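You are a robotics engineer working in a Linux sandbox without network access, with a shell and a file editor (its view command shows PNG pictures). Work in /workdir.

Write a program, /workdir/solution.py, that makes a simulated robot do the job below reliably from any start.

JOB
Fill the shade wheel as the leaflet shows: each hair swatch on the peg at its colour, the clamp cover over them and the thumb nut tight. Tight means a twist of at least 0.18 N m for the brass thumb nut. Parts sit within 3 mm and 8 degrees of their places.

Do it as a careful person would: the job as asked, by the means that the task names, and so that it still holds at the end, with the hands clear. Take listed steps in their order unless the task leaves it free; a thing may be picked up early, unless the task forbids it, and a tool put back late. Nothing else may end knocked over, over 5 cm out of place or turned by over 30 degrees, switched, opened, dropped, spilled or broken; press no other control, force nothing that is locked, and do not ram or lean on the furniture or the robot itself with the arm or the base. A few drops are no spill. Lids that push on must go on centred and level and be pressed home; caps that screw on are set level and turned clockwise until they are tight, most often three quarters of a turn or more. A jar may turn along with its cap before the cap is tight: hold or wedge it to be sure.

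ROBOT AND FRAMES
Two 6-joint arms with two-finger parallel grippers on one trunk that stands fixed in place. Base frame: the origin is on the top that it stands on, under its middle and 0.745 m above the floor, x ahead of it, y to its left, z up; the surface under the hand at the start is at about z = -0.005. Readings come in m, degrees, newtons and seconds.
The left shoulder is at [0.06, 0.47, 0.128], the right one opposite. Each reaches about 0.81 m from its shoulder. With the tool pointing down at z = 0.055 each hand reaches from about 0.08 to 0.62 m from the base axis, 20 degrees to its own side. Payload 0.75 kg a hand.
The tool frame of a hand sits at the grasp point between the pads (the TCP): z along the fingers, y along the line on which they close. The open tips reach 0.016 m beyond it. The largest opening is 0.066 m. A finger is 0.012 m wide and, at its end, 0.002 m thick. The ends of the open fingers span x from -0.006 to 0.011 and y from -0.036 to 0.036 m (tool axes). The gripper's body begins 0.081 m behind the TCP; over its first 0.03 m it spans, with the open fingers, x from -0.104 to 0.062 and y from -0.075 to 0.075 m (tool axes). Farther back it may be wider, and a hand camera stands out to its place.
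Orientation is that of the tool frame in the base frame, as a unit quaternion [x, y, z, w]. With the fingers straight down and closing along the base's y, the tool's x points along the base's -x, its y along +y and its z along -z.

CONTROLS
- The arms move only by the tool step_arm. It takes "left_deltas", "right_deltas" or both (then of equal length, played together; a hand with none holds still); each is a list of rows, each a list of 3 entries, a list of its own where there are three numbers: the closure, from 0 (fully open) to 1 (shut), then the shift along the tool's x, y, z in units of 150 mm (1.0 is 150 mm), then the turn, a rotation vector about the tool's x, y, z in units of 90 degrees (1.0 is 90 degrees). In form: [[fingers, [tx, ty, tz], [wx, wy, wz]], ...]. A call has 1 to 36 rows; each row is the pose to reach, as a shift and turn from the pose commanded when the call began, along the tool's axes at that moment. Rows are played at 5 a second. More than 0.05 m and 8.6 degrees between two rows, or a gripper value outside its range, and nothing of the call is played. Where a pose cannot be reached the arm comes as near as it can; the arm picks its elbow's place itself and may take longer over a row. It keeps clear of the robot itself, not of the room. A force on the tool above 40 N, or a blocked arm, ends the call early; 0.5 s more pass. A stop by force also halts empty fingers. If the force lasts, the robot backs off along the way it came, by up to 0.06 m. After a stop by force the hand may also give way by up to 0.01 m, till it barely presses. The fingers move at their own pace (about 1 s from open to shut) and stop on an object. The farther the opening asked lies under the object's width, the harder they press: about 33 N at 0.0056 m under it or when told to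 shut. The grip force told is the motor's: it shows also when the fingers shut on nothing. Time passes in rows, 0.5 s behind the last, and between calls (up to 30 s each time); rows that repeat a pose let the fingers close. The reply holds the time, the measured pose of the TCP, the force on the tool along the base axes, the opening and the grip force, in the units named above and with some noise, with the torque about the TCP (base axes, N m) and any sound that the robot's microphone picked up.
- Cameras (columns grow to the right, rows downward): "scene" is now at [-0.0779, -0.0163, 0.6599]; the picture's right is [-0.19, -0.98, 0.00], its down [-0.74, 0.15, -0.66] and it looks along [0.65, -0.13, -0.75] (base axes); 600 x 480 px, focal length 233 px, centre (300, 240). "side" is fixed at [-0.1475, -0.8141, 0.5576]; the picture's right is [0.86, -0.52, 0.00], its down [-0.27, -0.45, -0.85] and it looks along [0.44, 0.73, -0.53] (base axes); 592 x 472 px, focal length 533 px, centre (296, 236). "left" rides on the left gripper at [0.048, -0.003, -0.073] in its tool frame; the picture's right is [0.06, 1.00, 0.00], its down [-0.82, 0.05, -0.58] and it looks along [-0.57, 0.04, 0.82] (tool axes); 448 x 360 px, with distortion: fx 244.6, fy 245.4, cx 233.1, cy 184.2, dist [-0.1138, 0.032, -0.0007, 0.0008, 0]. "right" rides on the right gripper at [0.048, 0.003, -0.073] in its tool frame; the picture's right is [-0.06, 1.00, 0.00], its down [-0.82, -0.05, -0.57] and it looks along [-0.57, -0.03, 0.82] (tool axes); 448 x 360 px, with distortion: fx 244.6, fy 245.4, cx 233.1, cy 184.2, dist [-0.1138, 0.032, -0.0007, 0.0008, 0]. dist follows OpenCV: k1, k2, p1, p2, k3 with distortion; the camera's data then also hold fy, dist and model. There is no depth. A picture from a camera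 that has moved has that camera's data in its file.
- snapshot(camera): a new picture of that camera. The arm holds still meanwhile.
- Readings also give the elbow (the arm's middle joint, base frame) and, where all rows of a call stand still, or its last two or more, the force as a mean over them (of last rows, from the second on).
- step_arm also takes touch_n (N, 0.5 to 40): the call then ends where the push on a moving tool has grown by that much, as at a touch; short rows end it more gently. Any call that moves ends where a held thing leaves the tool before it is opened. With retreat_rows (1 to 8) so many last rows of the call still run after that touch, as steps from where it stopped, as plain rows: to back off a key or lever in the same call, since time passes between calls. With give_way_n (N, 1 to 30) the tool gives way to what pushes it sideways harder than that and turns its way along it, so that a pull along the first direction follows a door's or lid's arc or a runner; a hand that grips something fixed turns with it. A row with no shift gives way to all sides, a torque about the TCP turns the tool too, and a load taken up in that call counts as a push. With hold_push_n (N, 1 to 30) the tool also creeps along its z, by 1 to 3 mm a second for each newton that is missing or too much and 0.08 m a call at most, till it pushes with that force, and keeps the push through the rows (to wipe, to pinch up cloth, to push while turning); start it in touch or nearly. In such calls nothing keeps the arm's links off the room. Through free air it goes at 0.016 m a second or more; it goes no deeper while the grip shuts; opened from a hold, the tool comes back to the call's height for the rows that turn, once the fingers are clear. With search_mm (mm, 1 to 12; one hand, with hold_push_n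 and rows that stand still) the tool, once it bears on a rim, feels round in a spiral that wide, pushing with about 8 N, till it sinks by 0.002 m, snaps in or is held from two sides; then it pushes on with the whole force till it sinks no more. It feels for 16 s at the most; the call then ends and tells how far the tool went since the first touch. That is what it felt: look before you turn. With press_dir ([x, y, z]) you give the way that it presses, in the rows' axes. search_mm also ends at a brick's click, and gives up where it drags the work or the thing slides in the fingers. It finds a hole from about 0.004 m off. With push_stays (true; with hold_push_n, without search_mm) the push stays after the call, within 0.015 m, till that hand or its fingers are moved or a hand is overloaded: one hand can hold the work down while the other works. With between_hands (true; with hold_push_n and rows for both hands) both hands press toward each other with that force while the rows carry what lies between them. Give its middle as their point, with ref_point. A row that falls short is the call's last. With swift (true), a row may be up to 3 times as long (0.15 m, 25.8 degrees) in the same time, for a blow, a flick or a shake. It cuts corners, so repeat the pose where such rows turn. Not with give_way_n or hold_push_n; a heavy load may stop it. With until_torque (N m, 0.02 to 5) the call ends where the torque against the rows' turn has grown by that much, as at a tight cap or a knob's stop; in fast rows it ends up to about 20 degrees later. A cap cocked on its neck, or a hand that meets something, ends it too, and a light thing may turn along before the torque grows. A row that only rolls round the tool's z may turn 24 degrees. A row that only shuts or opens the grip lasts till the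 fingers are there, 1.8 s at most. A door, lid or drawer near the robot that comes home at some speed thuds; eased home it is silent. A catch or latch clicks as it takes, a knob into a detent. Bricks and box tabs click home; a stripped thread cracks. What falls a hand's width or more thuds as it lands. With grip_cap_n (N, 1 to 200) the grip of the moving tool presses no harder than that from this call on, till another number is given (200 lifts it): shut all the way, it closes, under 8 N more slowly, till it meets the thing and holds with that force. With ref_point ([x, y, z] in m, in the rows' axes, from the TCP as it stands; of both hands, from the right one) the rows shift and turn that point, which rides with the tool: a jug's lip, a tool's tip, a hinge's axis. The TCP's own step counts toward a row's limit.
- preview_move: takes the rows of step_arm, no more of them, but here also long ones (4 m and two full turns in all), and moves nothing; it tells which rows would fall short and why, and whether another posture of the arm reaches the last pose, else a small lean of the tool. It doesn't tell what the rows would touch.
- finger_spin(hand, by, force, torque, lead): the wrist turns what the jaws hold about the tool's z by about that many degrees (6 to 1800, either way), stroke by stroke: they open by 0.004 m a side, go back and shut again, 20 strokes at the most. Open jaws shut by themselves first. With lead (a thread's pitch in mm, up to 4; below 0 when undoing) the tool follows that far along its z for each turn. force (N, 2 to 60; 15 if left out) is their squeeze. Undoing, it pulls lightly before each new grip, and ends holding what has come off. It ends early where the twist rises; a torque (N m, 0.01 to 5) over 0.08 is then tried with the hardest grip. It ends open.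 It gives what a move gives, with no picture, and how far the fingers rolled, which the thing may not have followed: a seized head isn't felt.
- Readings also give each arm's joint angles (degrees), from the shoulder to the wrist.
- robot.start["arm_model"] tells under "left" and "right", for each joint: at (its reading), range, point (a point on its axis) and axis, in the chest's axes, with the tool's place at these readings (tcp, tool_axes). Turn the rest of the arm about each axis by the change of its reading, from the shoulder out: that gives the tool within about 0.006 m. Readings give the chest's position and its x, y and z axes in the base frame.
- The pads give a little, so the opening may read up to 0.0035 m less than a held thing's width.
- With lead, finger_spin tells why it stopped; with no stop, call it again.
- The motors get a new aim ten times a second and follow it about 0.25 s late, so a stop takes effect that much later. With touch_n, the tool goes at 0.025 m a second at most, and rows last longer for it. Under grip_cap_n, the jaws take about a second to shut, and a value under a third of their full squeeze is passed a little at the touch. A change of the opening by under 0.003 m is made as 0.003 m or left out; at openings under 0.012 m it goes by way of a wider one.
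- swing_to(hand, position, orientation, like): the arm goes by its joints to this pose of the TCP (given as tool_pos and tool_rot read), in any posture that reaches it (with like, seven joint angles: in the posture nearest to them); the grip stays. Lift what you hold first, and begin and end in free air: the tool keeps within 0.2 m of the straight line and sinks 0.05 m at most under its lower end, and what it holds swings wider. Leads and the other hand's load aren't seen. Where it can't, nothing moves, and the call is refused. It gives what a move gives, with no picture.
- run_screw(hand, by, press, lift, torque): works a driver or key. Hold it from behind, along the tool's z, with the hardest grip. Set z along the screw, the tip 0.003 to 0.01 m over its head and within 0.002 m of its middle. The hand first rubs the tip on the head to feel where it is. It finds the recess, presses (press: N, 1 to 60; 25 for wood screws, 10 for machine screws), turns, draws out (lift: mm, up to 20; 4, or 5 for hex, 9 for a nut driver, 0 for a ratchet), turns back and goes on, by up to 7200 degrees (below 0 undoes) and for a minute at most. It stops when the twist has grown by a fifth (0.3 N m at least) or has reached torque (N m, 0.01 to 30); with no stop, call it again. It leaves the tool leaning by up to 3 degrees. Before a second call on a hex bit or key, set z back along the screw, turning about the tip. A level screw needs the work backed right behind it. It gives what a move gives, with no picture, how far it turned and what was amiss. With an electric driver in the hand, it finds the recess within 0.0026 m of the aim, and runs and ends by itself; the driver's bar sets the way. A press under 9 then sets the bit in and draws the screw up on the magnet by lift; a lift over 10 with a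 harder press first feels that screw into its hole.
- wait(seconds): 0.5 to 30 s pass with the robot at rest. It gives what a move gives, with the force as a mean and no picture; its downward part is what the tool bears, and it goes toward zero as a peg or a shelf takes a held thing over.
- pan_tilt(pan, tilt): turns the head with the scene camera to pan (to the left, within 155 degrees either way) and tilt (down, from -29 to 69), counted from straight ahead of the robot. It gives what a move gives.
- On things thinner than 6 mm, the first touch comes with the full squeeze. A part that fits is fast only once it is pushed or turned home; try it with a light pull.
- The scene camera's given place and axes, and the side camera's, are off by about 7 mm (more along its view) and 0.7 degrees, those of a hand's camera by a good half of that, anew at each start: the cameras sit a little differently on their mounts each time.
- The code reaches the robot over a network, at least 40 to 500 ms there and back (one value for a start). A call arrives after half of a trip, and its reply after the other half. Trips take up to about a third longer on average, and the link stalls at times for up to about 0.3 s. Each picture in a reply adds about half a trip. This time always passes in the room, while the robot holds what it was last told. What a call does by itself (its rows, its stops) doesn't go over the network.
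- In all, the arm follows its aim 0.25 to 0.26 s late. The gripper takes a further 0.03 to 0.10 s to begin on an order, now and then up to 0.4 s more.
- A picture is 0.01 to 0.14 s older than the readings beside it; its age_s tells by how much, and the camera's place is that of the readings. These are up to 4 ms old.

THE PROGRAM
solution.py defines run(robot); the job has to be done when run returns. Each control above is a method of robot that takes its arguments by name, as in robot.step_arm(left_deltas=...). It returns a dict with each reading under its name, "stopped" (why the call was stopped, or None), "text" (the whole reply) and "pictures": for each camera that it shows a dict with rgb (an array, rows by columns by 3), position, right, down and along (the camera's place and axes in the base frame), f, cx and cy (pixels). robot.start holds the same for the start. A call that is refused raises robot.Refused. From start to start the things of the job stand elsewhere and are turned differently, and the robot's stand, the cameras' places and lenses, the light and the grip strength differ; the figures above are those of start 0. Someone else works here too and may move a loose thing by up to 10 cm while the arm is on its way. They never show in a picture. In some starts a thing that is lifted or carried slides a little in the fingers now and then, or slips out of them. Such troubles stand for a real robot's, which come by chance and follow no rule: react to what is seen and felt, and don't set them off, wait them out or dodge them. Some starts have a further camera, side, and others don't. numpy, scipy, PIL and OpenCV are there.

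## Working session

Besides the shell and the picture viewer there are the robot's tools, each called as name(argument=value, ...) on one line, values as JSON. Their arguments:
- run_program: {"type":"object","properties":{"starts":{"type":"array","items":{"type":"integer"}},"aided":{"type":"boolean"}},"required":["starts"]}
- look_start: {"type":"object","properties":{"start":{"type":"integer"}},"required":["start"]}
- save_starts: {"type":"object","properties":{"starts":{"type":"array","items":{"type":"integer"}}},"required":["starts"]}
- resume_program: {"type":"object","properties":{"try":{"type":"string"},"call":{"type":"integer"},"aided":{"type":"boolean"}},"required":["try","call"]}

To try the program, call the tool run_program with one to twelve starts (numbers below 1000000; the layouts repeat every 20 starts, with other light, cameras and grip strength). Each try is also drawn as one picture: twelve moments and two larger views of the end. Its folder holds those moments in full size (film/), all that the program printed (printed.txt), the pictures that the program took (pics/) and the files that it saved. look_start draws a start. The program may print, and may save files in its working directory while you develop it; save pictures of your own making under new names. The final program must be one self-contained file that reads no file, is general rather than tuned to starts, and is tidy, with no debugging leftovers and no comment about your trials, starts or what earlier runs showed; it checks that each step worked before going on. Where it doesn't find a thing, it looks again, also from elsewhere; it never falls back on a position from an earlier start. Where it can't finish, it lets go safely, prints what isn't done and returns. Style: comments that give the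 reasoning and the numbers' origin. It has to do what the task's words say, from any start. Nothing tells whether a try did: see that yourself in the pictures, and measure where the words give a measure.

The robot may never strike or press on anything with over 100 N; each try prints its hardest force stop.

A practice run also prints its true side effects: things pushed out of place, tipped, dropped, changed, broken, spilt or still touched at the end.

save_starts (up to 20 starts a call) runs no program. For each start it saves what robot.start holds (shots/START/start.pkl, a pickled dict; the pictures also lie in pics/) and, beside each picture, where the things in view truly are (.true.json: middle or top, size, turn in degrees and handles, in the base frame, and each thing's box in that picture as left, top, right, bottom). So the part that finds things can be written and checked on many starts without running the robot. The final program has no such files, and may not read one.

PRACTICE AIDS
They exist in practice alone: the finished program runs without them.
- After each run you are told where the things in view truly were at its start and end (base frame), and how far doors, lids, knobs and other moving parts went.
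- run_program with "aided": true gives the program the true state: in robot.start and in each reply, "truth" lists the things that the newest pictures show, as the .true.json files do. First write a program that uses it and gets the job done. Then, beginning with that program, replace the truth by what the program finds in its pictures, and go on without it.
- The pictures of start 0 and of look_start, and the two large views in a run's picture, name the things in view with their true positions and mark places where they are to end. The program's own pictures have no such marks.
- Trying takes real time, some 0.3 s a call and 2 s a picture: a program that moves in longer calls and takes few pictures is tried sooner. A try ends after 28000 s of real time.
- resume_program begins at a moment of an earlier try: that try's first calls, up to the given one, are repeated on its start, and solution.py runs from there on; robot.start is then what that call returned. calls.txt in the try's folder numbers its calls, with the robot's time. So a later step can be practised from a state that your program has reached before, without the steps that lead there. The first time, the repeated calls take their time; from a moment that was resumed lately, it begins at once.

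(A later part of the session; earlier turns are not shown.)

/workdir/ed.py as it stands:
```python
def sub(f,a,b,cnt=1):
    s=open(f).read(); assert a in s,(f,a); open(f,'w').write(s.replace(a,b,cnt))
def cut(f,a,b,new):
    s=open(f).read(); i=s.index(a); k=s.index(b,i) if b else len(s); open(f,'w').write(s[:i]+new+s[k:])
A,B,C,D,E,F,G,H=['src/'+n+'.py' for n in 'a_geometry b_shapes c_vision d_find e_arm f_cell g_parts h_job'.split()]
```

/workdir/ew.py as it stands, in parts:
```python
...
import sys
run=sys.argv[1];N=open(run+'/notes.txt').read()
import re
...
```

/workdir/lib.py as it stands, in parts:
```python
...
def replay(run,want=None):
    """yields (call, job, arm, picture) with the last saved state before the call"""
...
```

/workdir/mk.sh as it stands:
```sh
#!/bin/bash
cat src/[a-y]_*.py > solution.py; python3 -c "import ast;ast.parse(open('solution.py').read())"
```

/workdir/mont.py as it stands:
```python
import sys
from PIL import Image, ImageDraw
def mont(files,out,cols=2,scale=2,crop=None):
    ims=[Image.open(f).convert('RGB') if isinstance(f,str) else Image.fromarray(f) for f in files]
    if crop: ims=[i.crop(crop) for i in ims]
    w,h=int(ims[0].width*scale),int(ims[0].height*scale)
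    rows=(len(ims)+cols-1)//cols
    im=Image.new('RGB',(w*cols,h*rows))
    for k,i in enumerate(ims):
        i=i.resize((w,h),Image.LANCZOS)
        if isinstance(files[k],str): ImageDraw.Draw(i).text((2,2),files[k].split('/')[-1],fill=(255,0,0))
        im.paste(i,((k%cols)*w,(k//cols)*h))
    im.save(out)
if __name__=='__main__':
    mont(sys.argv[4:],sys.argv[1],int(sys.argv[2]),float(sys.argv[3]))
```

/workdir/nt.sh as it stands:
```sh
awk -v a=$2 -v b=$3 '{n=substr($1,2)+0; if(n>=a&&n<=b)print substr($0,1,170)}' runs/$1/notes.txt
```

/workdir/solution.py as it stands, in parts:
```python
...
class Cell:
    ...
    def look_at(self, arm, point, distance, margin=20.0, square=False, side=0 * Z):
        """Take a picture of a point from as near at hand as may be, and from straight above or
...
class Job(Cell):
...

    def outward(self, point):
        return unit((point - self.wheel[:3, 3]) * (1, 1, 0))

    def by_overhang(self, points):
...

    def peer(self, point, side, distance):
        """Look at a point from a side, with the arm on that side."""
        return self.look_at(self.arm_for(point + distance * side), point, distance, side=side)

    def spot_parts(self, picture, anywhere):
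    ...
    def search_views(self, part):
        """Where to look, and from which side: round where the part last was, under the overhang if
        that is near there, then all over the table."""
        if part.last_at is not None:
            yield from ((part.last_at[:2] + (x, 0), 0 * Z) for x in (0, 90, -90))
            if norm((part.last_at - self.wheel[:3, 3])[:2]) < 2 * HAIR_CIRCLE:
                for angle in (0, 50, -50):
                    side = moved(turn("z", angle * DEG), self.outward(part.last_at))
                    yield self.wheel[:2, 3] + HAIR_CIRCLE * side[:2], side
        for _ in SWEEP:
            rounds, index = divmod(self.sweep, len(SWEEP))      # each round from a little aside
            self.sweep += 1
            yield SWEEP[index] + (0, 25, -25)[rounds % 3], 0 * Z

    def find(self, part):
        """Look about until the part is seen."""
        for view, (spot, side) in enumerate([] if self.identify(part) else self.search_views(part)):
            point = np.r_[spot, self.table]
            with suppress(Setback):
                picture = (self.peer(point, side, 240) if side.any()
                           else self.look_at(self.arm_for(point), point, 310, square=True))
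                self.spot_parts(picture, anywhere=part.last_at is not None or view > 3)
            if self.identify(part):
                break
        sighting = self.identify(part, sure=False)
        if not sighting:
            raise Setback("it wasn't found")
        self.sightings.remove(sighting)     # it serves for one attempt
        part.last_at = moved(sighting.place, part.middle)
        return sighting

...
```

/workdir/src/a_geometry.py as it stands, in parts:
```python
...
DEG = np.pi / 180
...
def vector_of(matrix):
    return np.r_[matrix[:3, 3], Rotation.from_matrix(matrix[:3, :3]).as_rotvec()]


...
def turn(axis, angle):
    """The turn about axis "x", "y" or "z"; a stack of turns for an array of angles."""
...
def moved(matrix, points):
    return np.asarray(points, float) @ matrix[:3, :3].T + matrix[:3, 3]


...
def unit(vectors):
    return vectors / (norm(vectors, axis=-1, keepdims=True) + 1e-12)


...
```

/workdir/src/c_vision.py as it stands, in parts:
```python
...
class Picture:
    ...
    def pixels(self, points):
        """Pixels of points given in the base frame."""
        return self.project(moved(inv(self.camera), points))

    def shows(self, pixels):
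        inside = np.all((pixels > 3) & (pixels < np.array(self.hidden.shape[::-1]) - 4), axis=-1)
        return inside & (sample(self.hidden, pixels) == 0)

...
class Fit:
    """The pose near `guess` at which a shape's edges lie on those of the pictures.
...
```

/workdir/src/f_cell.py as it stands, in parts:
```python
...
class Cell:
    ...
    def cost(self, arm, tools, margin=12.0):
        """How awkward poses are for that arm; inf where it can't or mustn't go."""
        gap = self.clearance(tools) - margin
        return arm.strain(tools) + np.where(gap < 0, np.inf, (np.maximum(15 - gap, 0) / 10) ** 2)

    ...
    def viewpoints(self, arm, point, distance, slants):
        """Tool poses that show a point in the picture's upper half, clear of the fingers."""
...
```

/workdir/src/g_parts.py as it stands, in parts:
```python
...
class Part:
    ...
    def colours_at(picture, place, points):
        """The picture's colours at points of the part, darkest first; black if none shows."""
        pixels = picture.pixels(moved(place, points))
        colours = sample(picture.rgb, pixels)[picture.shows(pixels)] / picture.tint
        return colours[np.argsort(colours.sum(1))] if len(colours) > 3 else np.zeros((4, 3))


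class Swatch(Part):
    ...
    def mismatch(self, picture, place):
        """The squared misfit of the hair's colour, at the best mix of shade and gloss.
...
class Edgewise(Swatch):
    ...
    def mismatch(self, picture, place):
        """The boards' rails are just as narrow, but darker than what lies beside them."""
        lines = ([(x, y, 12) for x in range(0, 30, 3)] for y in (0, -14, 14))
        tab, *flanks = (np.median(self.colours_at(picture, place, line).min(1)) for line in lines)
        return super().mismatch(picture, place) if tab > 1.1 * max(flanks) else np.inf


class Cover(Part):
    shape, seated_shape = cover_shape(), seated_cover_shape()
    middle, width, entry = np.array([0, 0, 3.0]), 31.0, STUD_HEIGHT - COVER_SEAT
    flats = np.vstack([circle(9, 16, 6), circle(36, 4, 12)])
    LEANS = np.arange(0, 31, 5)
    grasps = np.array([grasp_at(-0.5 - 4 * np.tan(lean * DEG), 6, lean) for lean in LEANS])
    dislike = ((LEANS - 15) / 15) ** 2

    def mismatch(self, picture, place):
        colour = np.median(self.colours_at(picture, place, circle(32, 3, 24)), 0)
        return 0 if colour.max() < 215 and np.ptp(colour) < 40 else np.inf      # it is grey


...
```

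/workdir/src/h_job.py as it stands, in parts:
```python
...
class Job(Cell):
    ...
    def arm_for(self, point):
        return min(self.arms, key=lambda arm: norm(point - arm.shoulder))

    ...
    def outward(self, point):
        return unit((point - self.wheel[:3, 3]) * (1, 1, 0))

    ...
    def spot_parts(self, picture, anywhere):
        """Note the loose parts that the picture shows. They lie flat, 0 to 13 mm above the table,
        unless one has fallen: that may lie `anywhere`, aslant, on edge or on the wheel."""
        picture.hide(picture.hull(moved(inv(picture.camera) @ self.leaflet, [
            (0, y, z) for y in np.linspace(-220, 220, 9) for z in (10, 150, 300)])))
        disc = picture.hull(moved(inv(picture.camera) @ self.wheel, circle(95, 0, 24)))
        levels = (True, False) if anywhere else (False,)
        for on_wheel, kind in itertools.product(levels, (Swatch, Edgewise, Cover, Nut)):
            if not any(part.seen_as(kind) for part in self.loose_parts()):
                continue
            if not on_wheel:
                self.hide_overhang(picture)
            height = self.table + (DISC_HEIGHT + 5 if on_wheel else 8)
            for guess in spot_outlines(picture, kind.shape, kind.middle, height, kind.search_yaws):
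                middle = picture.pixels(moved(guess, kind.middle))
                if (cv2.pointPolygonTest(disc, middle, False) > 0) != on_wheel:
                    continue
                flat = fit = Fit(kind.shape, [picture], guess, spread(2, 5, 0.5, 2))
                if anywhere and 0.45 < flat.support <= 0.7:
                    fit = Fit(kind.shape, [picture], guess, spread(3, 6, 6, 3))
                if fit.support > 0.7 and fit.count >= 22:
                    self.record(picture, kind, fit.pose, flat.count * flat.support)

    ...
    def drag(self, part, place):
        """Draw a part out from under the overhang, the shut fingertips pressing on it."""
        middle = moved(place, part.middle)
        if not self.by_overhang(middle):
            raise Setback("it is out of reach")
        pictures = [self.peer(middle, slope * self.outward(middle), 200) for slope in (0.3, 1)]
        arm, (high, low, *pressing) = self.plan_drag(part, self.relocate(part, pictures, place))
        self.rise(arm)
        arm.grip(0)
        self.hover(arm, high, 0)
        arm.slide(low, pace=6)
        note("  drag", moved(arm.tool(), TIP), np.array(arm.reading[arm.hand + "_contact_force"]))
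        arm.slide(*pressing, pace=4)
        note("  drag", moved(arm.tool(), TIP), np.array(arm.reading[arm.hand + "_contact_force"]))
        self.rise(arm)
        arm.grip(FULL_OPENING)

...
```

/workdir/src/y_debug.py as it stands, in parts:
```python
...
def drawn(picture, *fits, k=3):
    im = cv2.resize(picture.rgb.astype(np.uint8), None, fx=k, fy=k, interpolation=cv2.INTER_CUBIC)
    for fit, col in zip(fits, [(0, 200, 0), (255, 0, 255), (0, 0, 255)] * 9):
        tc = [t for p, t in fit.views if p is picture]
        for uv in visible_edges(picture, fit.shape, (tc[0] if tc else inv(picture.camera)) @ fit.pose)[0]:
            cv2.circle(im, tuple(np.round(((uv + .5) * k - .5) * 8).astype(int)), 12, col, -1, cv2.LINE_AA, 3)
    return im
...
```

```bash
cd /workdir && ./nt.sh 047_start15062 515 535; echo; ./nt.sh 047_start15062 712 800 | grep -v "black" | head -50; echo; ./nt.sh 047_start16063 490 535
```

```text
[518 803s] SHOVED white swatch 101.70 163.18 -144.70
[518 803s] SETBACK white swatch it is out of reach
[520 806s] sighting Edgewise [ 474.07 -117.09   15.28    0.09    0.02  -94.25] [('white ', 2.0), ('pink s', 44.0)] 0.07
[520 806s] sighting Edgewise [ 471.33 -152.74   16.37   -0.00    0.11   87.20] [('white ', 2.3), ('pink s', 42.3)] 0.07
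[520 806s] sighting Edgewise [475.69 -93.70  14.82   0.08   0.02 -94.26] [('white ', 2.3), ('pink s', 42.3)] 0.08
[520 806s] sighting Edgewise [479.36 -23.16  15.68  -0.07   0.26 -94.01] [('white ', 2.6), ('pink s', 42.6)] 0.07
[520 806s] sighting Edgewise [483.04  18.32  13.05  -0.06   0.20 -93.87] [('white ', 2.9), ('pink s', 41.0)] 0.06
[520 806s] sighting Edgewise [479.17  -7.49  18.02  -0.12   0.10 -93.99] [('white ', 3.0), ('pink s', 41.6)] 0.07
[520 806s] SETBACK white swatch it is out of reach
[520 806s] SETBACK white swatch it is out of reach
[520 806s] SETBACK white swatch it is out of reach
[520 806s] SETBACK white swatch it is out of reach
[520 806s]   grasp right (28.5, 5, False)
[522 809s] DRAG 1 [ 2.00 -0.00 11.00] [ 0.11  0.13 -0.98] [-0.76  0.65 -0.00] 43.53 50.00 1.28
[525 813s] relocate [-0.41  0.09  0.79  0.02  0.09  1.27] 0.82 50 49 0.45 12.29
[527 815s] relocate [ 0.03 -0.04  1.15  0.00  0.07  0.00] 0.75 91 92 0.33 13.44
[528 817s]    at 15.14 [-0.28  0.11 -0.57] [2.10 0.80 8.20] 245.93
[531 820s] held [ 0.27  0.15 -0.09 -0.03  0.43  0.06] 0.95 41 43 10.80
[535 827s] held [-0.01  0.02 -0.11 -0.10  0.60 -0.05] 0.95 40 41 10.80

[714 1109s] sighting Edgewise [460.19 -72.95  14.47  -9.15  -5.48  85.39] [('white ', 3.4), ('grey s', 13.1)] 0.02
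[714 1109s] sighting Edgewise [469.93  31.56  12.07   9.92  -5.92 -92.13] [('white ', 3.4), ('grey s', 12.9)] 0.03
[716 1114s] sighting Edgewise [469.77  30.32  10.16   6.25  -7.28 -95.32] [('white ', 4.1), ('grey s', 14.2)] 0.03
[725 1132s] wheel [ 0.37 -0.22  0.18 -0.16 -0.16 -0.08] [0.93] 504
[725 1132s] SEATED red swatch [ 0.38  0.31  0.74 -0.28  0.56 -0.17] 1.00 52
[725 1132s] wheel [ 0.05 -0.03  0.31 -0.15 -0.20 -0.02] [0.94] 501
[725 1132s] SEATED orange swatch [-0.19  0.14  0.50 -0.46  0.05  0.55] 0.98 60
[725 1132s] wheel [-0.01  0.13  0.18 -0.30 -0.12  0.07] [0.94] 513
[725 1132s] SEATED yellow swatch [ 0.35 -0.26  0.16  0.52  0.83  0.50] 0.94 34
[725 1132s] wheel [ 0.04 -0.03  0.21 -0.26 -0.09  0.02] [0.95] 504
[725 1132s] SEATED green swatch [-0.01 -0.35  0.40 -0.04  0.94 -0.14] 0.98 51
[725 1132s] wheel [-0.03  0.01  0.22 -0.27 -0.14 -0.04] [0.94] 504
[725 1132s] SEATED teal swatch [ 0.35  0.07  0.30 -0.57  1.03 -0.27] 0.94 45
[725 1132s] wheel [ 0.01 -0.02  0.23 -0.27 -0.14  0.02] [0.95] 510
[725 1132s] SEATED blue swatch [ 0.24 -0.09  1.03 -0.33  2.27 -0.34] 1.00 48
[725 1132s] wheel [ 0.01  0.04  0.17 -0.26 -0.16 -0.05] [0.94] 514
[725 1132s] SEATED purple swatch [ 0.13  0.26  0.88 -0.95  1.66  0.57] 0.88 44
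[725 1132s] wheel [-0.04 -0.07  0.33 -0.23 -0.10  0.06] [0.96] 502
[725 1132s] SEATED pink swatch [ 0.05 -0.06 -0.30  0.18  1.02 -0.07] 0.83 54
[725 1132s] wheel [-0.01  0.01  0.31 -0.22 -0.18 -0.01] [0.95] 526
[725 1132s] SEATED grey swatch [ 0.20 -0.22 -0.67  0.71  0.36  0.57] 0.94 32
[725 1132s] wheel [ 0.02  0.00  0.22 -0.25 -0.14 -0.02] [0.95] 530
[725 1132s] SEATED brown swatch [ 0.35  0.10  1.02 -0.23  1.99 -0.70] 1.00 29
[725 1132s] SETBACK white swatch it is out of reach
[725 1132s] SETBACK white swatch it is out of reach
[725 1132s]   grasp right 10
[729 1141s] relocate [ 0.07 -9.15  5.30  9.19 -0.16 -1.02] 0.43 10 16 inf 19.68
[729 1141s] SETBACK white swatch it isn't where it was
[730 1143s]   grasp right 4
[733 1149s] relocate [-0.98  9.43  9.04 -9.39 -1.75 -1.64] 0.29 15 17 inf 21.82
[733 1149s] SETBACK white swatch it isn't where it was
[734 1151s]   grasp left 2
[738 1157s] relocate [ -1.07 -10.49   9.36   9.48  -2.12   1.49] 0.45 19 20 inf 25.46
[738 1157s] SETBACK white swatch it isn't where it was
[754 1186s] wheel [-0.48 -0.12  0.41 -0.11 -0.10 -0.05] [0.94] 511
[754 1186s] SEATED red swatch [ 0.35  0.19  0.25 -0.13  0.27  0.03] 1.00 52
[754 1186s] wheel [ 0.04 -0.03  0.51 -0.09 -0.14 -0.02] [0.95] 507
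[754 1186s] SEATED orange swatch [-0.11  0.18  0.29 -0.39  0.02  0.48] 0.92 56
[754 1186s] wheel [-0.01  0.09  0.39 -0.21 -0.06  0.07] [0.94] 522
[754 1186s] SEATED yellow swatch [ 0.34 -0.18 -0.44  0.60  0.66  0.07] 0.97 37
[754 1186s] wheel [ 0.04 -0.04  0.43 -0.16 -0.04  0.02] [0.94] 506
[754 1186s] SEATED green swatch [-0.16 -0.35  0.83 -0.06  0.89  0.02] 0.98 51
[754 1186s] wheel [-0.03  0.01  0.45 -0.19 -0.08 -0.03] [0.94] 513
[754 1186s] SEATED teal swatch [ 0.18  0.08  0.24 -0.70  0.69 -0.34] 0.98 47
[754 1186s] wheel [ 0.01 -0.02  0.45 -0.19 -0.08  0.01] [0.94] 514
[754 1186s] SEATED blue swatch [ 0.21 -0.01  0.89 -0.18  2.21 -0.42] 1.00 48
[754 1186s] wheel [ 0.00  0.05  0.39 -0.19 -0.09 -0.04] [0.95] 521
[754 1186s] SEATED purple swatch [ 0.21  0.27  0.82 -0.72  2.16  0.78] 0.88 42
[754 1186s] wheel [-0.02 -0.06  0.56 -0.15 -0.02  0.05] [0.95] 504
[754 1186s] SEATED pink swatch [-0.04 -0.06 -0.49  0.21  0.66 -0.00] 0.89 58

[494 710s] SHOVED white swatch 109.02 -90.01 151.36
[499 718s] sighting Edgewise [ 363.53  -72.42   39.33    2.59   -9.94 -147.11] [('white ', 20.3), ('pink s', 42.2)] 0.03
[499 718s] sighting Swatch [210.57 -27.36  -4.45   0.01   0.05 -93.82] [('white ', 0.3), ('grey s', 3.7)] 0.13
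[499 718s] sighting Edgewise [ 256.78  332.89    1.28   -0.02   -0.08 -102.85] [('white ', 19.4), ('pink s', 42.6)] 0.05
[499 718s] SETBACK white swatch the right hand can't look there
[499 718s]   grasp left 5
[503 728s] relocate [ 0.01  1.73 -0.36 -0.05  0.06  0.66] 0.41 19 19 inf 0.92
[503 728s] SETBACK white swatch it isn't where it was
[504 730s]   grasp right 5
[508 736s] relocate [-4.43  5.10 -6.91 -7.68  0.17  1.65] 0.62 23 23 17.01 33.14
[510 737s] relocate [-4.27  1.40 -5.03  0.02  0.42 -0.39] 0.54 45 39 24.01 28.10
[510 737s] SETBACK white swatch it isn't where it was
[519 750s] sighting Swatch [211.03 -28.05  -5.44   0.02   0.06 -94.06] [('white ', 0.1), ('grey s', 3.8)] 0.12
[519 750s] sighting Swatch [209.89 -29.47   1.00  -0.02  -0.02 -77.92] [('brown ', 6.7), ('orange', 24.9)] 0.06
[519 750s] SETBACK white swatch the right hand can't look there
[521 754s] sighting Swatch [211.07 -27.65  -4.87   0.03   0.07 -94.08] [('white ', 0.1), ('grey s', 3.8)] 0.13
[521 754s] SETBACK white swatch the right hand can't look there
[528 766s] sighting Swatch [247.93 178.19   5.56   0.01   0.08 -11.98] [('black ', 2.0), ('grey s', 13.4)] 0.19
[528 766s] sighting Swatch [209.13 -21.49   2.90  -0.10  -0.10 -94.14] [('white ', 0.3), ('grey s', 4.0)] 0.08
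[528 766s] sighting Swatch [209.57 -28.74  -6.84  -0.03  -0.05 -94.45] [('white ', 0.1), ('grey s', 4.1)] 0.09
[528 766s]   grasp right (28.5, 5, False)
[530 770s] DRAG 1 [ 5.82  1.47 13.87] [ 0.57  0.07 -0.82] [-0.81 -0.10 -0.57] 43.06 50.00 1.28
[533 774s] relocate [-1.03  0.29  1.54 -0.01  0.04  1.31] 0.72 44 41 0.23 7.65
[535 776s] relocate [ 0.42 -0.22 -1.05 -0.01 -0.02  0.02] 0.72 85 86 0.21 6.60
```

```bash
cd /workdir && cat lib.py; ls runs/047_start15062/pics | sed -n 1,5p; ls runs/047_start15062/*.pkl | head -30
```

```text
import glob
for f in sorted(glob.glob('/workdir/src/[a-y]_*.py')): exec(compile(open(f).read(),f,'exec'))
from mont import mont
def readlog(d):
    o=[]
    with open(d+'/log.pkl','rb') as f:
        while True:
            try:o.append(pickle.load(f))
            except EOFError:return o
def unp(d):
    p=Picture.__new__(Picture);p.__dict__.update(d);p.rgb=p.rgb.astype(np.float32);return p
def crop(p,fits,c,half=110,k=3):
    im=drawn(p,*fits,k=k);uv=np.clip(c,half,np.array([448,360])-half).astype(int)
    return im[(uv[1]-half)*k:(uv[1]+half)*k,(uv[0]-half)*k:(uv[0]+half)*k]
class R: pass
def states(run): return sorted(glob.glob(run+'/state*.pkl'),key=lambda s:int(s.split('state')[-1][:-4]))
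def replay(run,want=None):
    """yields (call, job, arm, picture) with the last saved state before the call"""
    L=readlog(run);r=R();r.start=L[0][2];r.Refused=KeyError
    res=r.start['time_s']>1
    if res: r.start=pickle.load(open('shots/0/start.pkl','rb'))
    j=Job(r);sts=states(run);load_state(j,sts[0]);n0=int(open(run+'/calls.txt').read().split('\n')[-2].split()[0])-len(L)+1 if res else 0;last=L[0][2];DBG['out']='/tmp'
    for i,(n,k,rep) in enumerate(L,n0):
        if run+'/state%d.pkl'%(i-1) in sts: load_state(j,run+'/state%d.pkl'%(i-1))
        if isinstance(rep,str): continue
        if n!='snapshot': last=rep;continue
        if k['camera'] not in('left','right') or (want and i not in want): continue
        a=j.arms[k['camera']=='right'];a.reading=last;r.snapshot=lambda camera:rep
        yield i,j,a,a.look()
DBG['draw']=0
000_left.json
000_left.png
000_right.json
000_right.png
000_scene.json
runs/047_start15062/log.pkl
runs/047_start15062/state122.pkl
runs/047_start15062/state151.pkl
runs/047_start15062/state181.pkl
runs/047_start15062/state262.pkl
runs/047_start15062/state292.pkl
runs/047_start15062/state30.pkl
runs/047_start15062/state343.pkl
runs/047_start15062/state373.pkl
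runs/047_start15062/state403.pkl
runs/047_start15062/state433.pkl
runs/047_start15062/state486.pkl
runs/047_start15062/state518.pkl
runs/047_start15062/state520.pkl
runs/047_start15062/state549.pkl
runs/047_start15062/state59.pkl
runs/047_start15062/state597.pkl
runs/047_start15062/state628.pkl
runs/047_start15062/state682.pkl
runs/047_start15062/state712.pkl
runs/047_start15062/state722.pkl
runs/047_start15062/state739.pkl
runs/047_start15062/state751.pkl
runs/047_start15062/state763.pkl
runs/047_start15062/state774.pkl
runs/047_start15062/state780.pkl
runs/047_start15062/state791.pkl
runs/047_start15062/state92.pkl
```

```bash
cd /workdir && cat > fs.py <<'EOF'
import sys
from lib import *
import lib
ims=[]
for run,want in (('runs/047_start15062',[520,714]),('runs/047_start16063',[499,519])):
    for i,j,a,p in replay(run,want):
        for q in j.parts[:12]: q.last_at=np.zeros(3)
        j.sightings=[]; j.spot_parts(p,True)
        fits=[]
        for s in j.sightings:
            f=Fit.__new__(Fit); f.shape=s.kind.shape; f.pose=s.place; f.views=[]; fits.append(f)
            print(i,s.kind.__name__,vector_of(s.place)/U,j.parts[s.mismatches.argmin()].name,s.mismatches.min())
        im=drawn(p,*fits,k=2); h=cv2.resize(p.hidden,None,fx=2,fy=2)>0; im[h]=im[h]*0.7
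        cv2.imwrite('/tmp/f%d.png'%len(ims),im[...,::-1]); ims.append('/tmp/f%d.png'%len(ims))
import os; os.system('python3 mont.py /tmp/m.png 2 0.9 '+' '.join(ims))
EOF
python3 fs.py
```

```text
520 Edgewise [ 474.07 -117.09   15.28    0.09    0.02  -94.25] white swatch 1.9956423168853021
520 Edgewise [ 471.33 -152.74   16.37   -0.00    0.11   87.20] white swatch 2.284865688790613
520 Edgewise [475.69 -93.70  14.82   0.08   0.02 -94.26] white swatch 2.277501780424737
520 Edgewise [479.36 -23.16  15.68  -0.07   0.26 -94.01] white swatch 2.6419541291436097
520 Edgewise [483.04  18.32  13.05  -0.06   0.20 -93.87] white swatch 2.9407279238537227
520 Edgewise [479.17  -7.49  18.02  -0.12   0.10 -93.99] white swatch 2.9680904128354992
520 Cover [417.80 166.44   8.75   0.75  -0.05   0.00] clamp cover 0.0
714 Swatch [138.90  27.60   4.84   0.01   0.05 -10.01] black swatch 7.506307084029251
714 Edgewise [460.19 -72.95  14.47  -9.15  -5.48  85.39] white swatch 3.4476639612509405
714 Edgewise [469.93  31.56  12.07   9.92  -5.92 -92.13] white swatch 3.353905325330517
714 Cover [412.48 166.42   6.27   0.18   0.07  -0.00] clamp cover 0.0
499 Edgewise [ 363.53  -72.42   39.33    2.59   -9.94 -147.11] brown swatch 16.20260086287188
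499 Swatch [210.57 -27.36  -4.45   0.01   0.05 -93.82] white swatch 0.28892151343275874
499 Edgewise [ 256.78  332.89    1.28   -0.02   -0.08 -102.85] white swatch 19.434618134831027
499 Cover [411.86 121.10   1.58  -0.04   0.01  -0.00] clamp cover 0.0
519 Swatch [211.03 -28.05  -5.44   0.02   0.06 -94.06] white swatch 0.13568197599127912
519 Swatch [209.89 -29.47   1.00  -0.02  -0.02 -77.92] brown swatch 6.69886846247201
```

View /tmp/m.png

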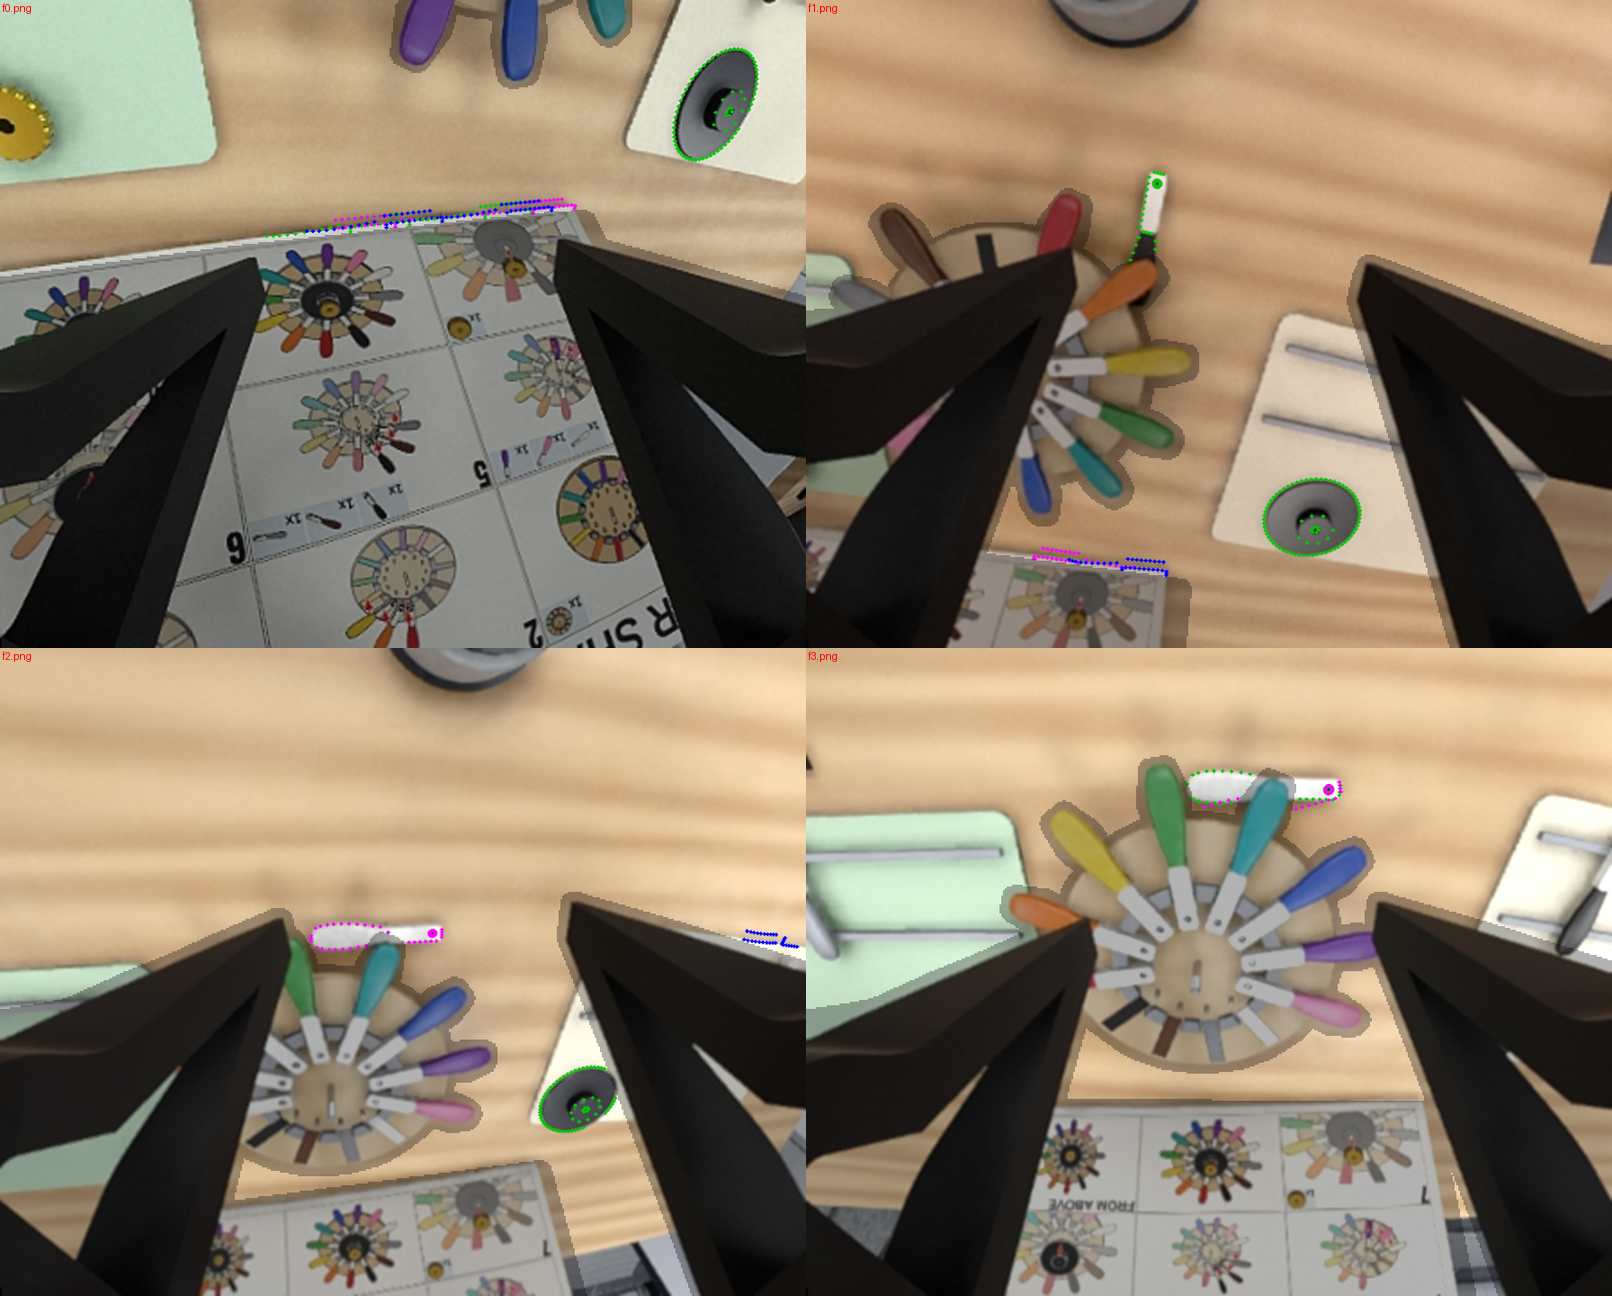

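```bash
cd /workdir && cat > /tmp/e2.py <<'EOF'
from ed import *
cut(G, '''        """The boards' rails are just as narrow''', '''

class Cover''', '''        """The boards' rails are just as narrow, but darker than what lies beside them; and with one
        side hidden, any bright edge would pass."""
        lines = ([(x, y, 12) for x in range(0, 30, 3)] for y in (0, -14, 14))
        tab, *flanks = (np.median(self.colours_at(picture, place, line).min(1)) for line in lines)
        shown = picture.shows(picture.pixels(moved(place, self.shape.elements[:, :3]))).mean()
        if shown < 0.7 or not min(flanks) or tab < 1.1 * max(flanks):
            return np.inf
        return super().mismatch(picture, place)
''')
sub(H, "for z in (10, 150, 300)", "for z in (-10, 150, 300)")
sub(H, "self.outward(middle), 200)", "self.outward(middle), 240)")
EOF
python3 - < /tmp/e2.py && python3 fs.py && cat > pk.py <<'EOF'
from lib import *
for run in ('runs/047_start15062','runs/047_start14061','runs/047_start16063'):
    i,j,a,p=next(replay(run,range(400,900)))
    print(run,j.wheel[:2,3])
    for dist in (200,240,270):
      row=[]
      for az in range(0,360,30):
        o=moved(turn('z',az*DEG),X); point=np.r_[j.wheel[:2,3],j.table+6]+110*o; r=[]
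        for side in (0.3*o,o):
            arm=j.arm_for(point+dist*side)
            tools=j.viewpoints(arm,point,dist,(0,15,30,45))
            d=unit((tools@arm.mount)[:,:3,3]-point); slant=norm(d-unit(Z+side),axis=1)
            c=j.cost(arm,tools,20)+(slant/(25*DEG))**2; c[tools[:,2,3]<j.table+130]=np.inf
            r.append('%3d'%(np.arctan2(d[c.argmin()]@o,d[c.argmin(),2])/DEG) if np.isfinite(c.min()) else '  x')
        row.append('/'.join(r))
      print(dist,' '.join(row))
EOF
python3 pk.py
```

```text
520 Cover [417.80 166.44   8.75   0.75  -0.05   0.00] clamp cover 0.0
714 Swatch [138.90  27.60   4.84   0.01   0.05 -10.01] black swatch 7.506307084029251
714 Cover [412.48 166.42   6.27   0.18   0.07  -0.00] clamp cover 0.0
499 Edgewise [ 363.53  -72.42   39.33    2.59   -9.94 -147.11] brown swatch 16.20260086287188
499 Swatch [210.57 -27.36  -4.45   0.01   0.05 -93.82] white swatch 0.28892151343275874
499 Cover [411.86 121.10   1.58  -0.04   0.01  -0.00] clamp cover 0.0
519 Swatch [211.03 -28.05  -5.44   0.02   0.06 -94.06] white swatch 0.13568197599127912
519 Swatch [209.89 -29.47   1.00  -0.02  -0.02 -77.92] brown swatch 6.69886846247201
runs/047_start15062 [262.89 -66.52]
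200   x/  x   x/  x   x/  x   x/  x   x/  x   x/  x   x/  x   x/  x   x/  x   x/  x   x/  x   x/  x
240  10/ 22  14/ 44  14/ 44  15/ 45  14/ 44  14/ 29  14/ 14  14/ 44  14/ 44  15/ 44  14/ 44  14/ 44
270  10/ 22  14/ 44  14/ 44  15/ 45  14/ 44  14/ 44  15/ 15  14/ 44  14/ 44  15/ 45  14/ 44  14/ 44
runs/047_start14061 [410.39  15.21]
200   x/  x   x/  x   x/  x   x/  x   x/  x   x/  x   x/  x   x/  x   x/  x   x/  x   x/  x   x/  x
240 -10/  0   7/ 16  14/ 29  15/ 44  14/ 44  14/ 44  15/ 44  14/ 44  14/ 44  15/ 44  13/ 40   7/ 16
270 -10/  0   7/ 16  13/ 40  14/ 45  14/ 44  14/ 44  14/ 29  14/ 44  14/ 44  15/ 45  13/ 40   7/ 16
runs/047_start16063 [ 309.56 -117.18]
200   x/  x   x/  x   x/  x   x/  x   x/  x   x/  x   x/  x   x/  x   x/  x   x/  x   x/  x   x/  x
240  10/ 22   0/ 29  14/ 44  15/ 44  14/ 44  14/ 44  15/ 45  14/ 44  14/ 44  15/ 45  14/ 44  14/ 44
270  10/ 22   0/ 16  13/ 44  14/ 45  14/ 44  14/ 44  15/ 45  14/ 44  14/ 44  14/ 45  14/ 44  14/ 29
```

```bash
cd /workdir && grep -H "sighting Edgewise" runs/*/notes.txt | sed 's/runs\///; s/\/notes.txt//' | cut -c1-190 | grep -v 047_start15062 | head -50
```

```text
028_start37:[209 307s] sighting Edgewise [ 240.98 -426.88    1.22    0.00   -0.04   39.12] [('green ', 0.5), ('red sw', inf)] 0.08
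028_start37:[234 343s] sighting Edgewise [161.51 -75.52   1.39  -0.06  -0.04 -99.36] [('green ', 0.5), ('red sw', inf)] 0.13
028_start37:[258 379s] sighting Edgewise [ 57.68 -54.40   4.04  -0.03  -0.00  -0.01] [('green ', 1.0), ('red sw', inf)] 0.10
028_start37:[282 417s] sighting Edgewise [ 159.10  -94.65    0.41   -0.05   -0.07 -117.90] [('green ', 0.3), ('red sw', inf)] 0.13
028_start37:[306 453s] sighting Edgewise [ 87.76 -39.14  -0.50   0.02  -0.12  25.27] [('green ', 5.2), ('red sw', inf)] 0.08
028_start37:[330 487s] sighting Edgewise [129.78  71.77   0.62   0.08  -0.01 117.54] [('green ', 0.9), ('red sw', inf)] 0.13
028_start37:[354 525s] sighting Edgewise [203.67 134.61   0.26   0.05  -0.03 118.57] [('green ', 0.7), ('red sw', inf)] 0.14
028_start37:[378 564s] sighting Edgewise [144.71  75.38   2.58   0.07  -0.03 119.05] [('green ', 0.7), ('red sw', inf)] 0.15
029_start37:[209 307s] sighting Edgewise [ 241.34 -425.91    6.00   -0.01   -0.01   38.89] [('green ', 0.5), ('red sw', inf)] 0.07
029_start37:[235 344s] sighting Edgewise [ 162.99  -61.65    1.71   -0.05   -0.05 -102.02] [('green ', 0.6), ('red sw', inf)] 0.13
030_start37:[209 307s] sighting Edgewise [ 241.34 -425.91    6.00   -0.01   -0.01   38.89] [('green ', 0.5), ('red sw', inf)] 0.07
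030_start37:[217 319s] sighting Edgewise [ 241.58 -426.21    6.72    0.01    0.00   39.12] [('green ', 0.4), ('red sw', inf)] 0.09
030_start37:[225 331s] sighting Edgewise [ 241.55 -426.21    6.76    0.01    0.01   38.86] [('green ', 0.4), ('red sw', inf)] 0.08
030_start37:[233 342s] sighting Edgewise [ 241.79 -426.31    8.13    0.01    0.01   39.92] [('green ', 0.9), ('red sw', inf)] 0.09
030_start37:[241 353s] sighting Edgewise [ 241.90 -426.30    7.53    0.02    0.01   39.07] [('green ', 0.5), ('red sw', inf)] 0.08
030_start37:[249 365s] sighting Edgewise [ 241.65 -426.03    6.80    0.01    0.01   38.87] [('green ', 0.4), ('red sw', inf)] 0.09
030_start37:[257 376s] sighting Edgewise [ 241.59 -426.27    6.91    0.02    0.01   39.30] [('green ', 0.6), ('red sw', inf)] 0.09
030_start37:[265 388s] sighting Edgewise [ 241.75 -426.27    7.55    0.01    0.01   38.72] [('green ', 0.3), ('red sw', inf)] 0.09
031_start37:[209 307s] sighting Edgewise [ 241.34 -425.91    6.00   -0.01   -0.01   38.89] [('green ', 0.5), ('red sw', inf)] 0.07
032_start29:[345 495s] sighting Edgewise [258.03 183.56  -3.81  -0.01  -0.03 -19.56] [('blue s', 2.2), ('red sw', inf)] 0.08
032_start29:[355 514s] sighting Edgewise [256.83 183.85  -7.45   0.02  -0.06 -19.91] [('blue s', 1.4), ('red sw', inf)] 0.12
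032_start29:[367 536s] sighting Edgewise [257.12 183.72  -4.89  -0.00  -0.03 -20.02] [('blue s', 0.7), ('red sw', inf)] 0.11
032_start29:[375 554s] sighting Edgewise [256.28 183.83  -9.38  -0.01  -0.05 -19.99] [('blue s', 0.8), ('red sw', inf)] 0.13
032_start29:[385 573s] sighting Edgewise [257.25 183.52  -3.17  -0.00  -0.02 -20.05] [('blue s', 0.8), ('red sw', inf)] 0.11
032_start29:[393 589s] sighting Edgewise [256.12 183.94  -9.40  -0.01  -0.05 -19.99] [('blue s', 0.8), ('red sw', inf)] 0.13
032_start29:[403 608s] sighting Edgewise [257.33 183.41  -3.78   0.00   0.01 -20.02] [('blue s', 0.7), ('red sw', inf)] 0.11
033_start24:[523 694s] sighting Edgewise [283.54 -40.57  34.52   1.33 -10.17 165.49] [('green ', 0.4), ('teal s', 95.9)] 0.07
033_start24:[782 1039s] sighting Edgewise [ 328.34 -159.64   -1.29   -0.02   -0.01   15.91] [('white ', 0.6), ('pink s', 47.1)] 0.11
033_start24:[794 1059s] sighting Edgewise [ 330.17 -165.40   -1.68   -0.01   -0.01    8.01] [('white ', 0.5), ('pink s', 47.0)] 0.11
033_start24:[806 1079s] sighting Edgewise [ 329.40 -170.18   -1.32   -0.01   -0.01    0.24] [('white ', 0.4), ('pink s', 48.0)] 0.14
033_start24:[1141 1526s] sighting Edgewise [ 364.99  -28.23   36.50   -0.21   -0.00 -165.30] [('white ', 14.9), ('brown ', 16.9)] 0.07
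033_start24:[1271 1768s] sighting Edgewise [ 363.65  -29.32   36.55   -0.11    0.01 -166.53] [('brown ', 13.7), ('white ', 20.4)] 0.07
033_start24:[1283 1792s] sighting Edgewise [ 394.49 -177.91    5.29    0.14   -0.02 -177.74] [('white ', 1.2), ('grey s', 7.6)] 0.06
033_start24:[1313 1846s] sighting Edgewise [ 354.42 -175.89   -2.82   -0.07    0.02 -171.17] [('brown ', 10.7), ('white ', 33.5)] 0.06
033_start24:[1534 2157s] sighting Edgewise [282.09  96.86  -3.00  -0.01   0.00  12.87] [('brown ', 9.4), ('yellow', 35.1)] 0.06
033_start24:[1600 2279s] sighting Edgewise [280.84  98.46  -5.32  -0.01   0.15   7.92] [('brown ', 9.5), ('white ', 31.1)] 0.08
033_start25:[299 381s] sighting Edgewise [ 510.75 -121.13    3.48   -0.06   -0.28  120.52] [('green ', 2.9), ('yellow', 105.6)] 0.10
033_start25:[313 399s] sighting Edgewise [ 512.28 -120.61    3.59   -0.07   -0.20  116.92] [('green ', 2.6), ('yellow', 108.0)] 0.13
033_start25:[328 418s] sighting Edgewise [ 512.15 -120.76    3.39   -0.04   -0.15  116.62] [('green ', 2.5), ('yellow', 108.5)] 0.09
033_start25:[341 435s] sighting Edgewise [ 511.72 -120.84    3.95   -0.05   -0.16  116.52] [('green ', 1.8), ('yellow', 113.4)] 0.09
033_start25:[441 539s] sighting Edgewise [ 302.74   95.38    9.56    0.02    0.02 -133.52] [('blue s', 0.3), ('teal s', 64.5)] 0.09
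033_start25:[454 556s] sighting Edgewise [ 305.20   94.73   -0.26   -0.03    0.03 -133.25] [('blue s', 0.5), ('teal s', 65.2)] 0.09
033_start25:[480 587s] sighting Edgewise [258.46 -82.81   7.58  -0.02  -0.01 -51.48] [('purple', 0.1), ('blue s', 70.0)] 0.13
033_start25:[480 587s] sighting Edgewise [ 510.78 -120.04    4.70   -0.11   -0.12  116.66] [('green ', 2.2), ('teal s', 106.3)] 0.08
033_start25:[493 605s] sighting Edgewise [254.16 -85.61   9.96  -0.01  -0.00 -60.50] [('purple', 0.2), ('blue s', 67.7)] 0.12
033_start25:[493 605s] sighting Edgewise [ 511.29 -120.06    4.04   -0.07   -0.17  116.89] [('green ', 1.7), ('teal s', 103.2)] 0.09
033_start25:[505 622s] sighting Edgewise [249.08 -85.62  11.44  -0.02   0.01 -69.72] [('purple', 0.2), ('blue s', 66.4)] 0.12
033_start25:[517 639s] sighting Edgewise [244.93 -86.86  12.62   0.00   0.01 -77.36] [('purple', 0.1), ('blue s', 67.8)] 0.10
033_start25:[813 951s] sighting Edgewise [235.23 -90.21   2.42  -0.02   0.06 -89.88] [('purple', 0.3), ('pink s', 59.8)] 0.09
033_start25:[823 964s] sighting Edgewise [235.85 -89.93   1.28   0.01   0.06 -89.85] [('purple', 0.2), ('pink s', 59.4)] 0.10
```

```bash
cd /workdir && cat > /tmp/e3.py <<'EOF'
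from ed import *
sub(G, "        return super().mismatch(picture, place)\n", "        return 3.5 * super().mismatch(picture, place)   # so plain an outline proves little\n")
sub(H, '''        pictures = [self.peer(middle, slope * self.outward(middle), 240) for slope in (0.3, 1)]
''', '''        pictures = [self.peer(middle, self.outward(middle, angle)) for angle in (-35, 35)]
''')
sub(H, '''    def outward(self, point):
        return unit((point - self.wheel[:3, 3]) * (1, 1, 0))
''', '''    def outward(self, point, angle=0):
        """The level direction from the wheel to a point, turned by so many degrees."""
        return moved(turn("z", angle * DEG), unit((point - self.wheel[:3, 3]) * (1, 1, 0)))
''')
sub(H, '''                for angle in (0, 50, -50):
                    side = moved(turn("z", angle * DEG), self.outward(part.last_at))
''', '''                for side in (self.outward(part.last_at, angle) for angle in (0, 50, -50)):
''')
sub(H, '''    def peer(self, point, side, distance):
        """Look at a point from a side, with the arm on that side."""
        return self.look_at(self.arm_for(point + distance * side), point, distance, side=side)
''', '''    def peer(self, point, side):
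        """Look at a point from a side, with the arm on that side."""
        return self.look_at(self.arm_for(point + 240 * side), point, 240, side=side)
''')
sub(H, "self.peer(point, side, 240)", "self.peer(point, side)")
EOF
python3 - < /tmp/e3.py && ./mk.sh && (echo "SEED=1"; cat x_under.py) >> solution.py && python3 -c "import solution"
```

```text
(no output)
```

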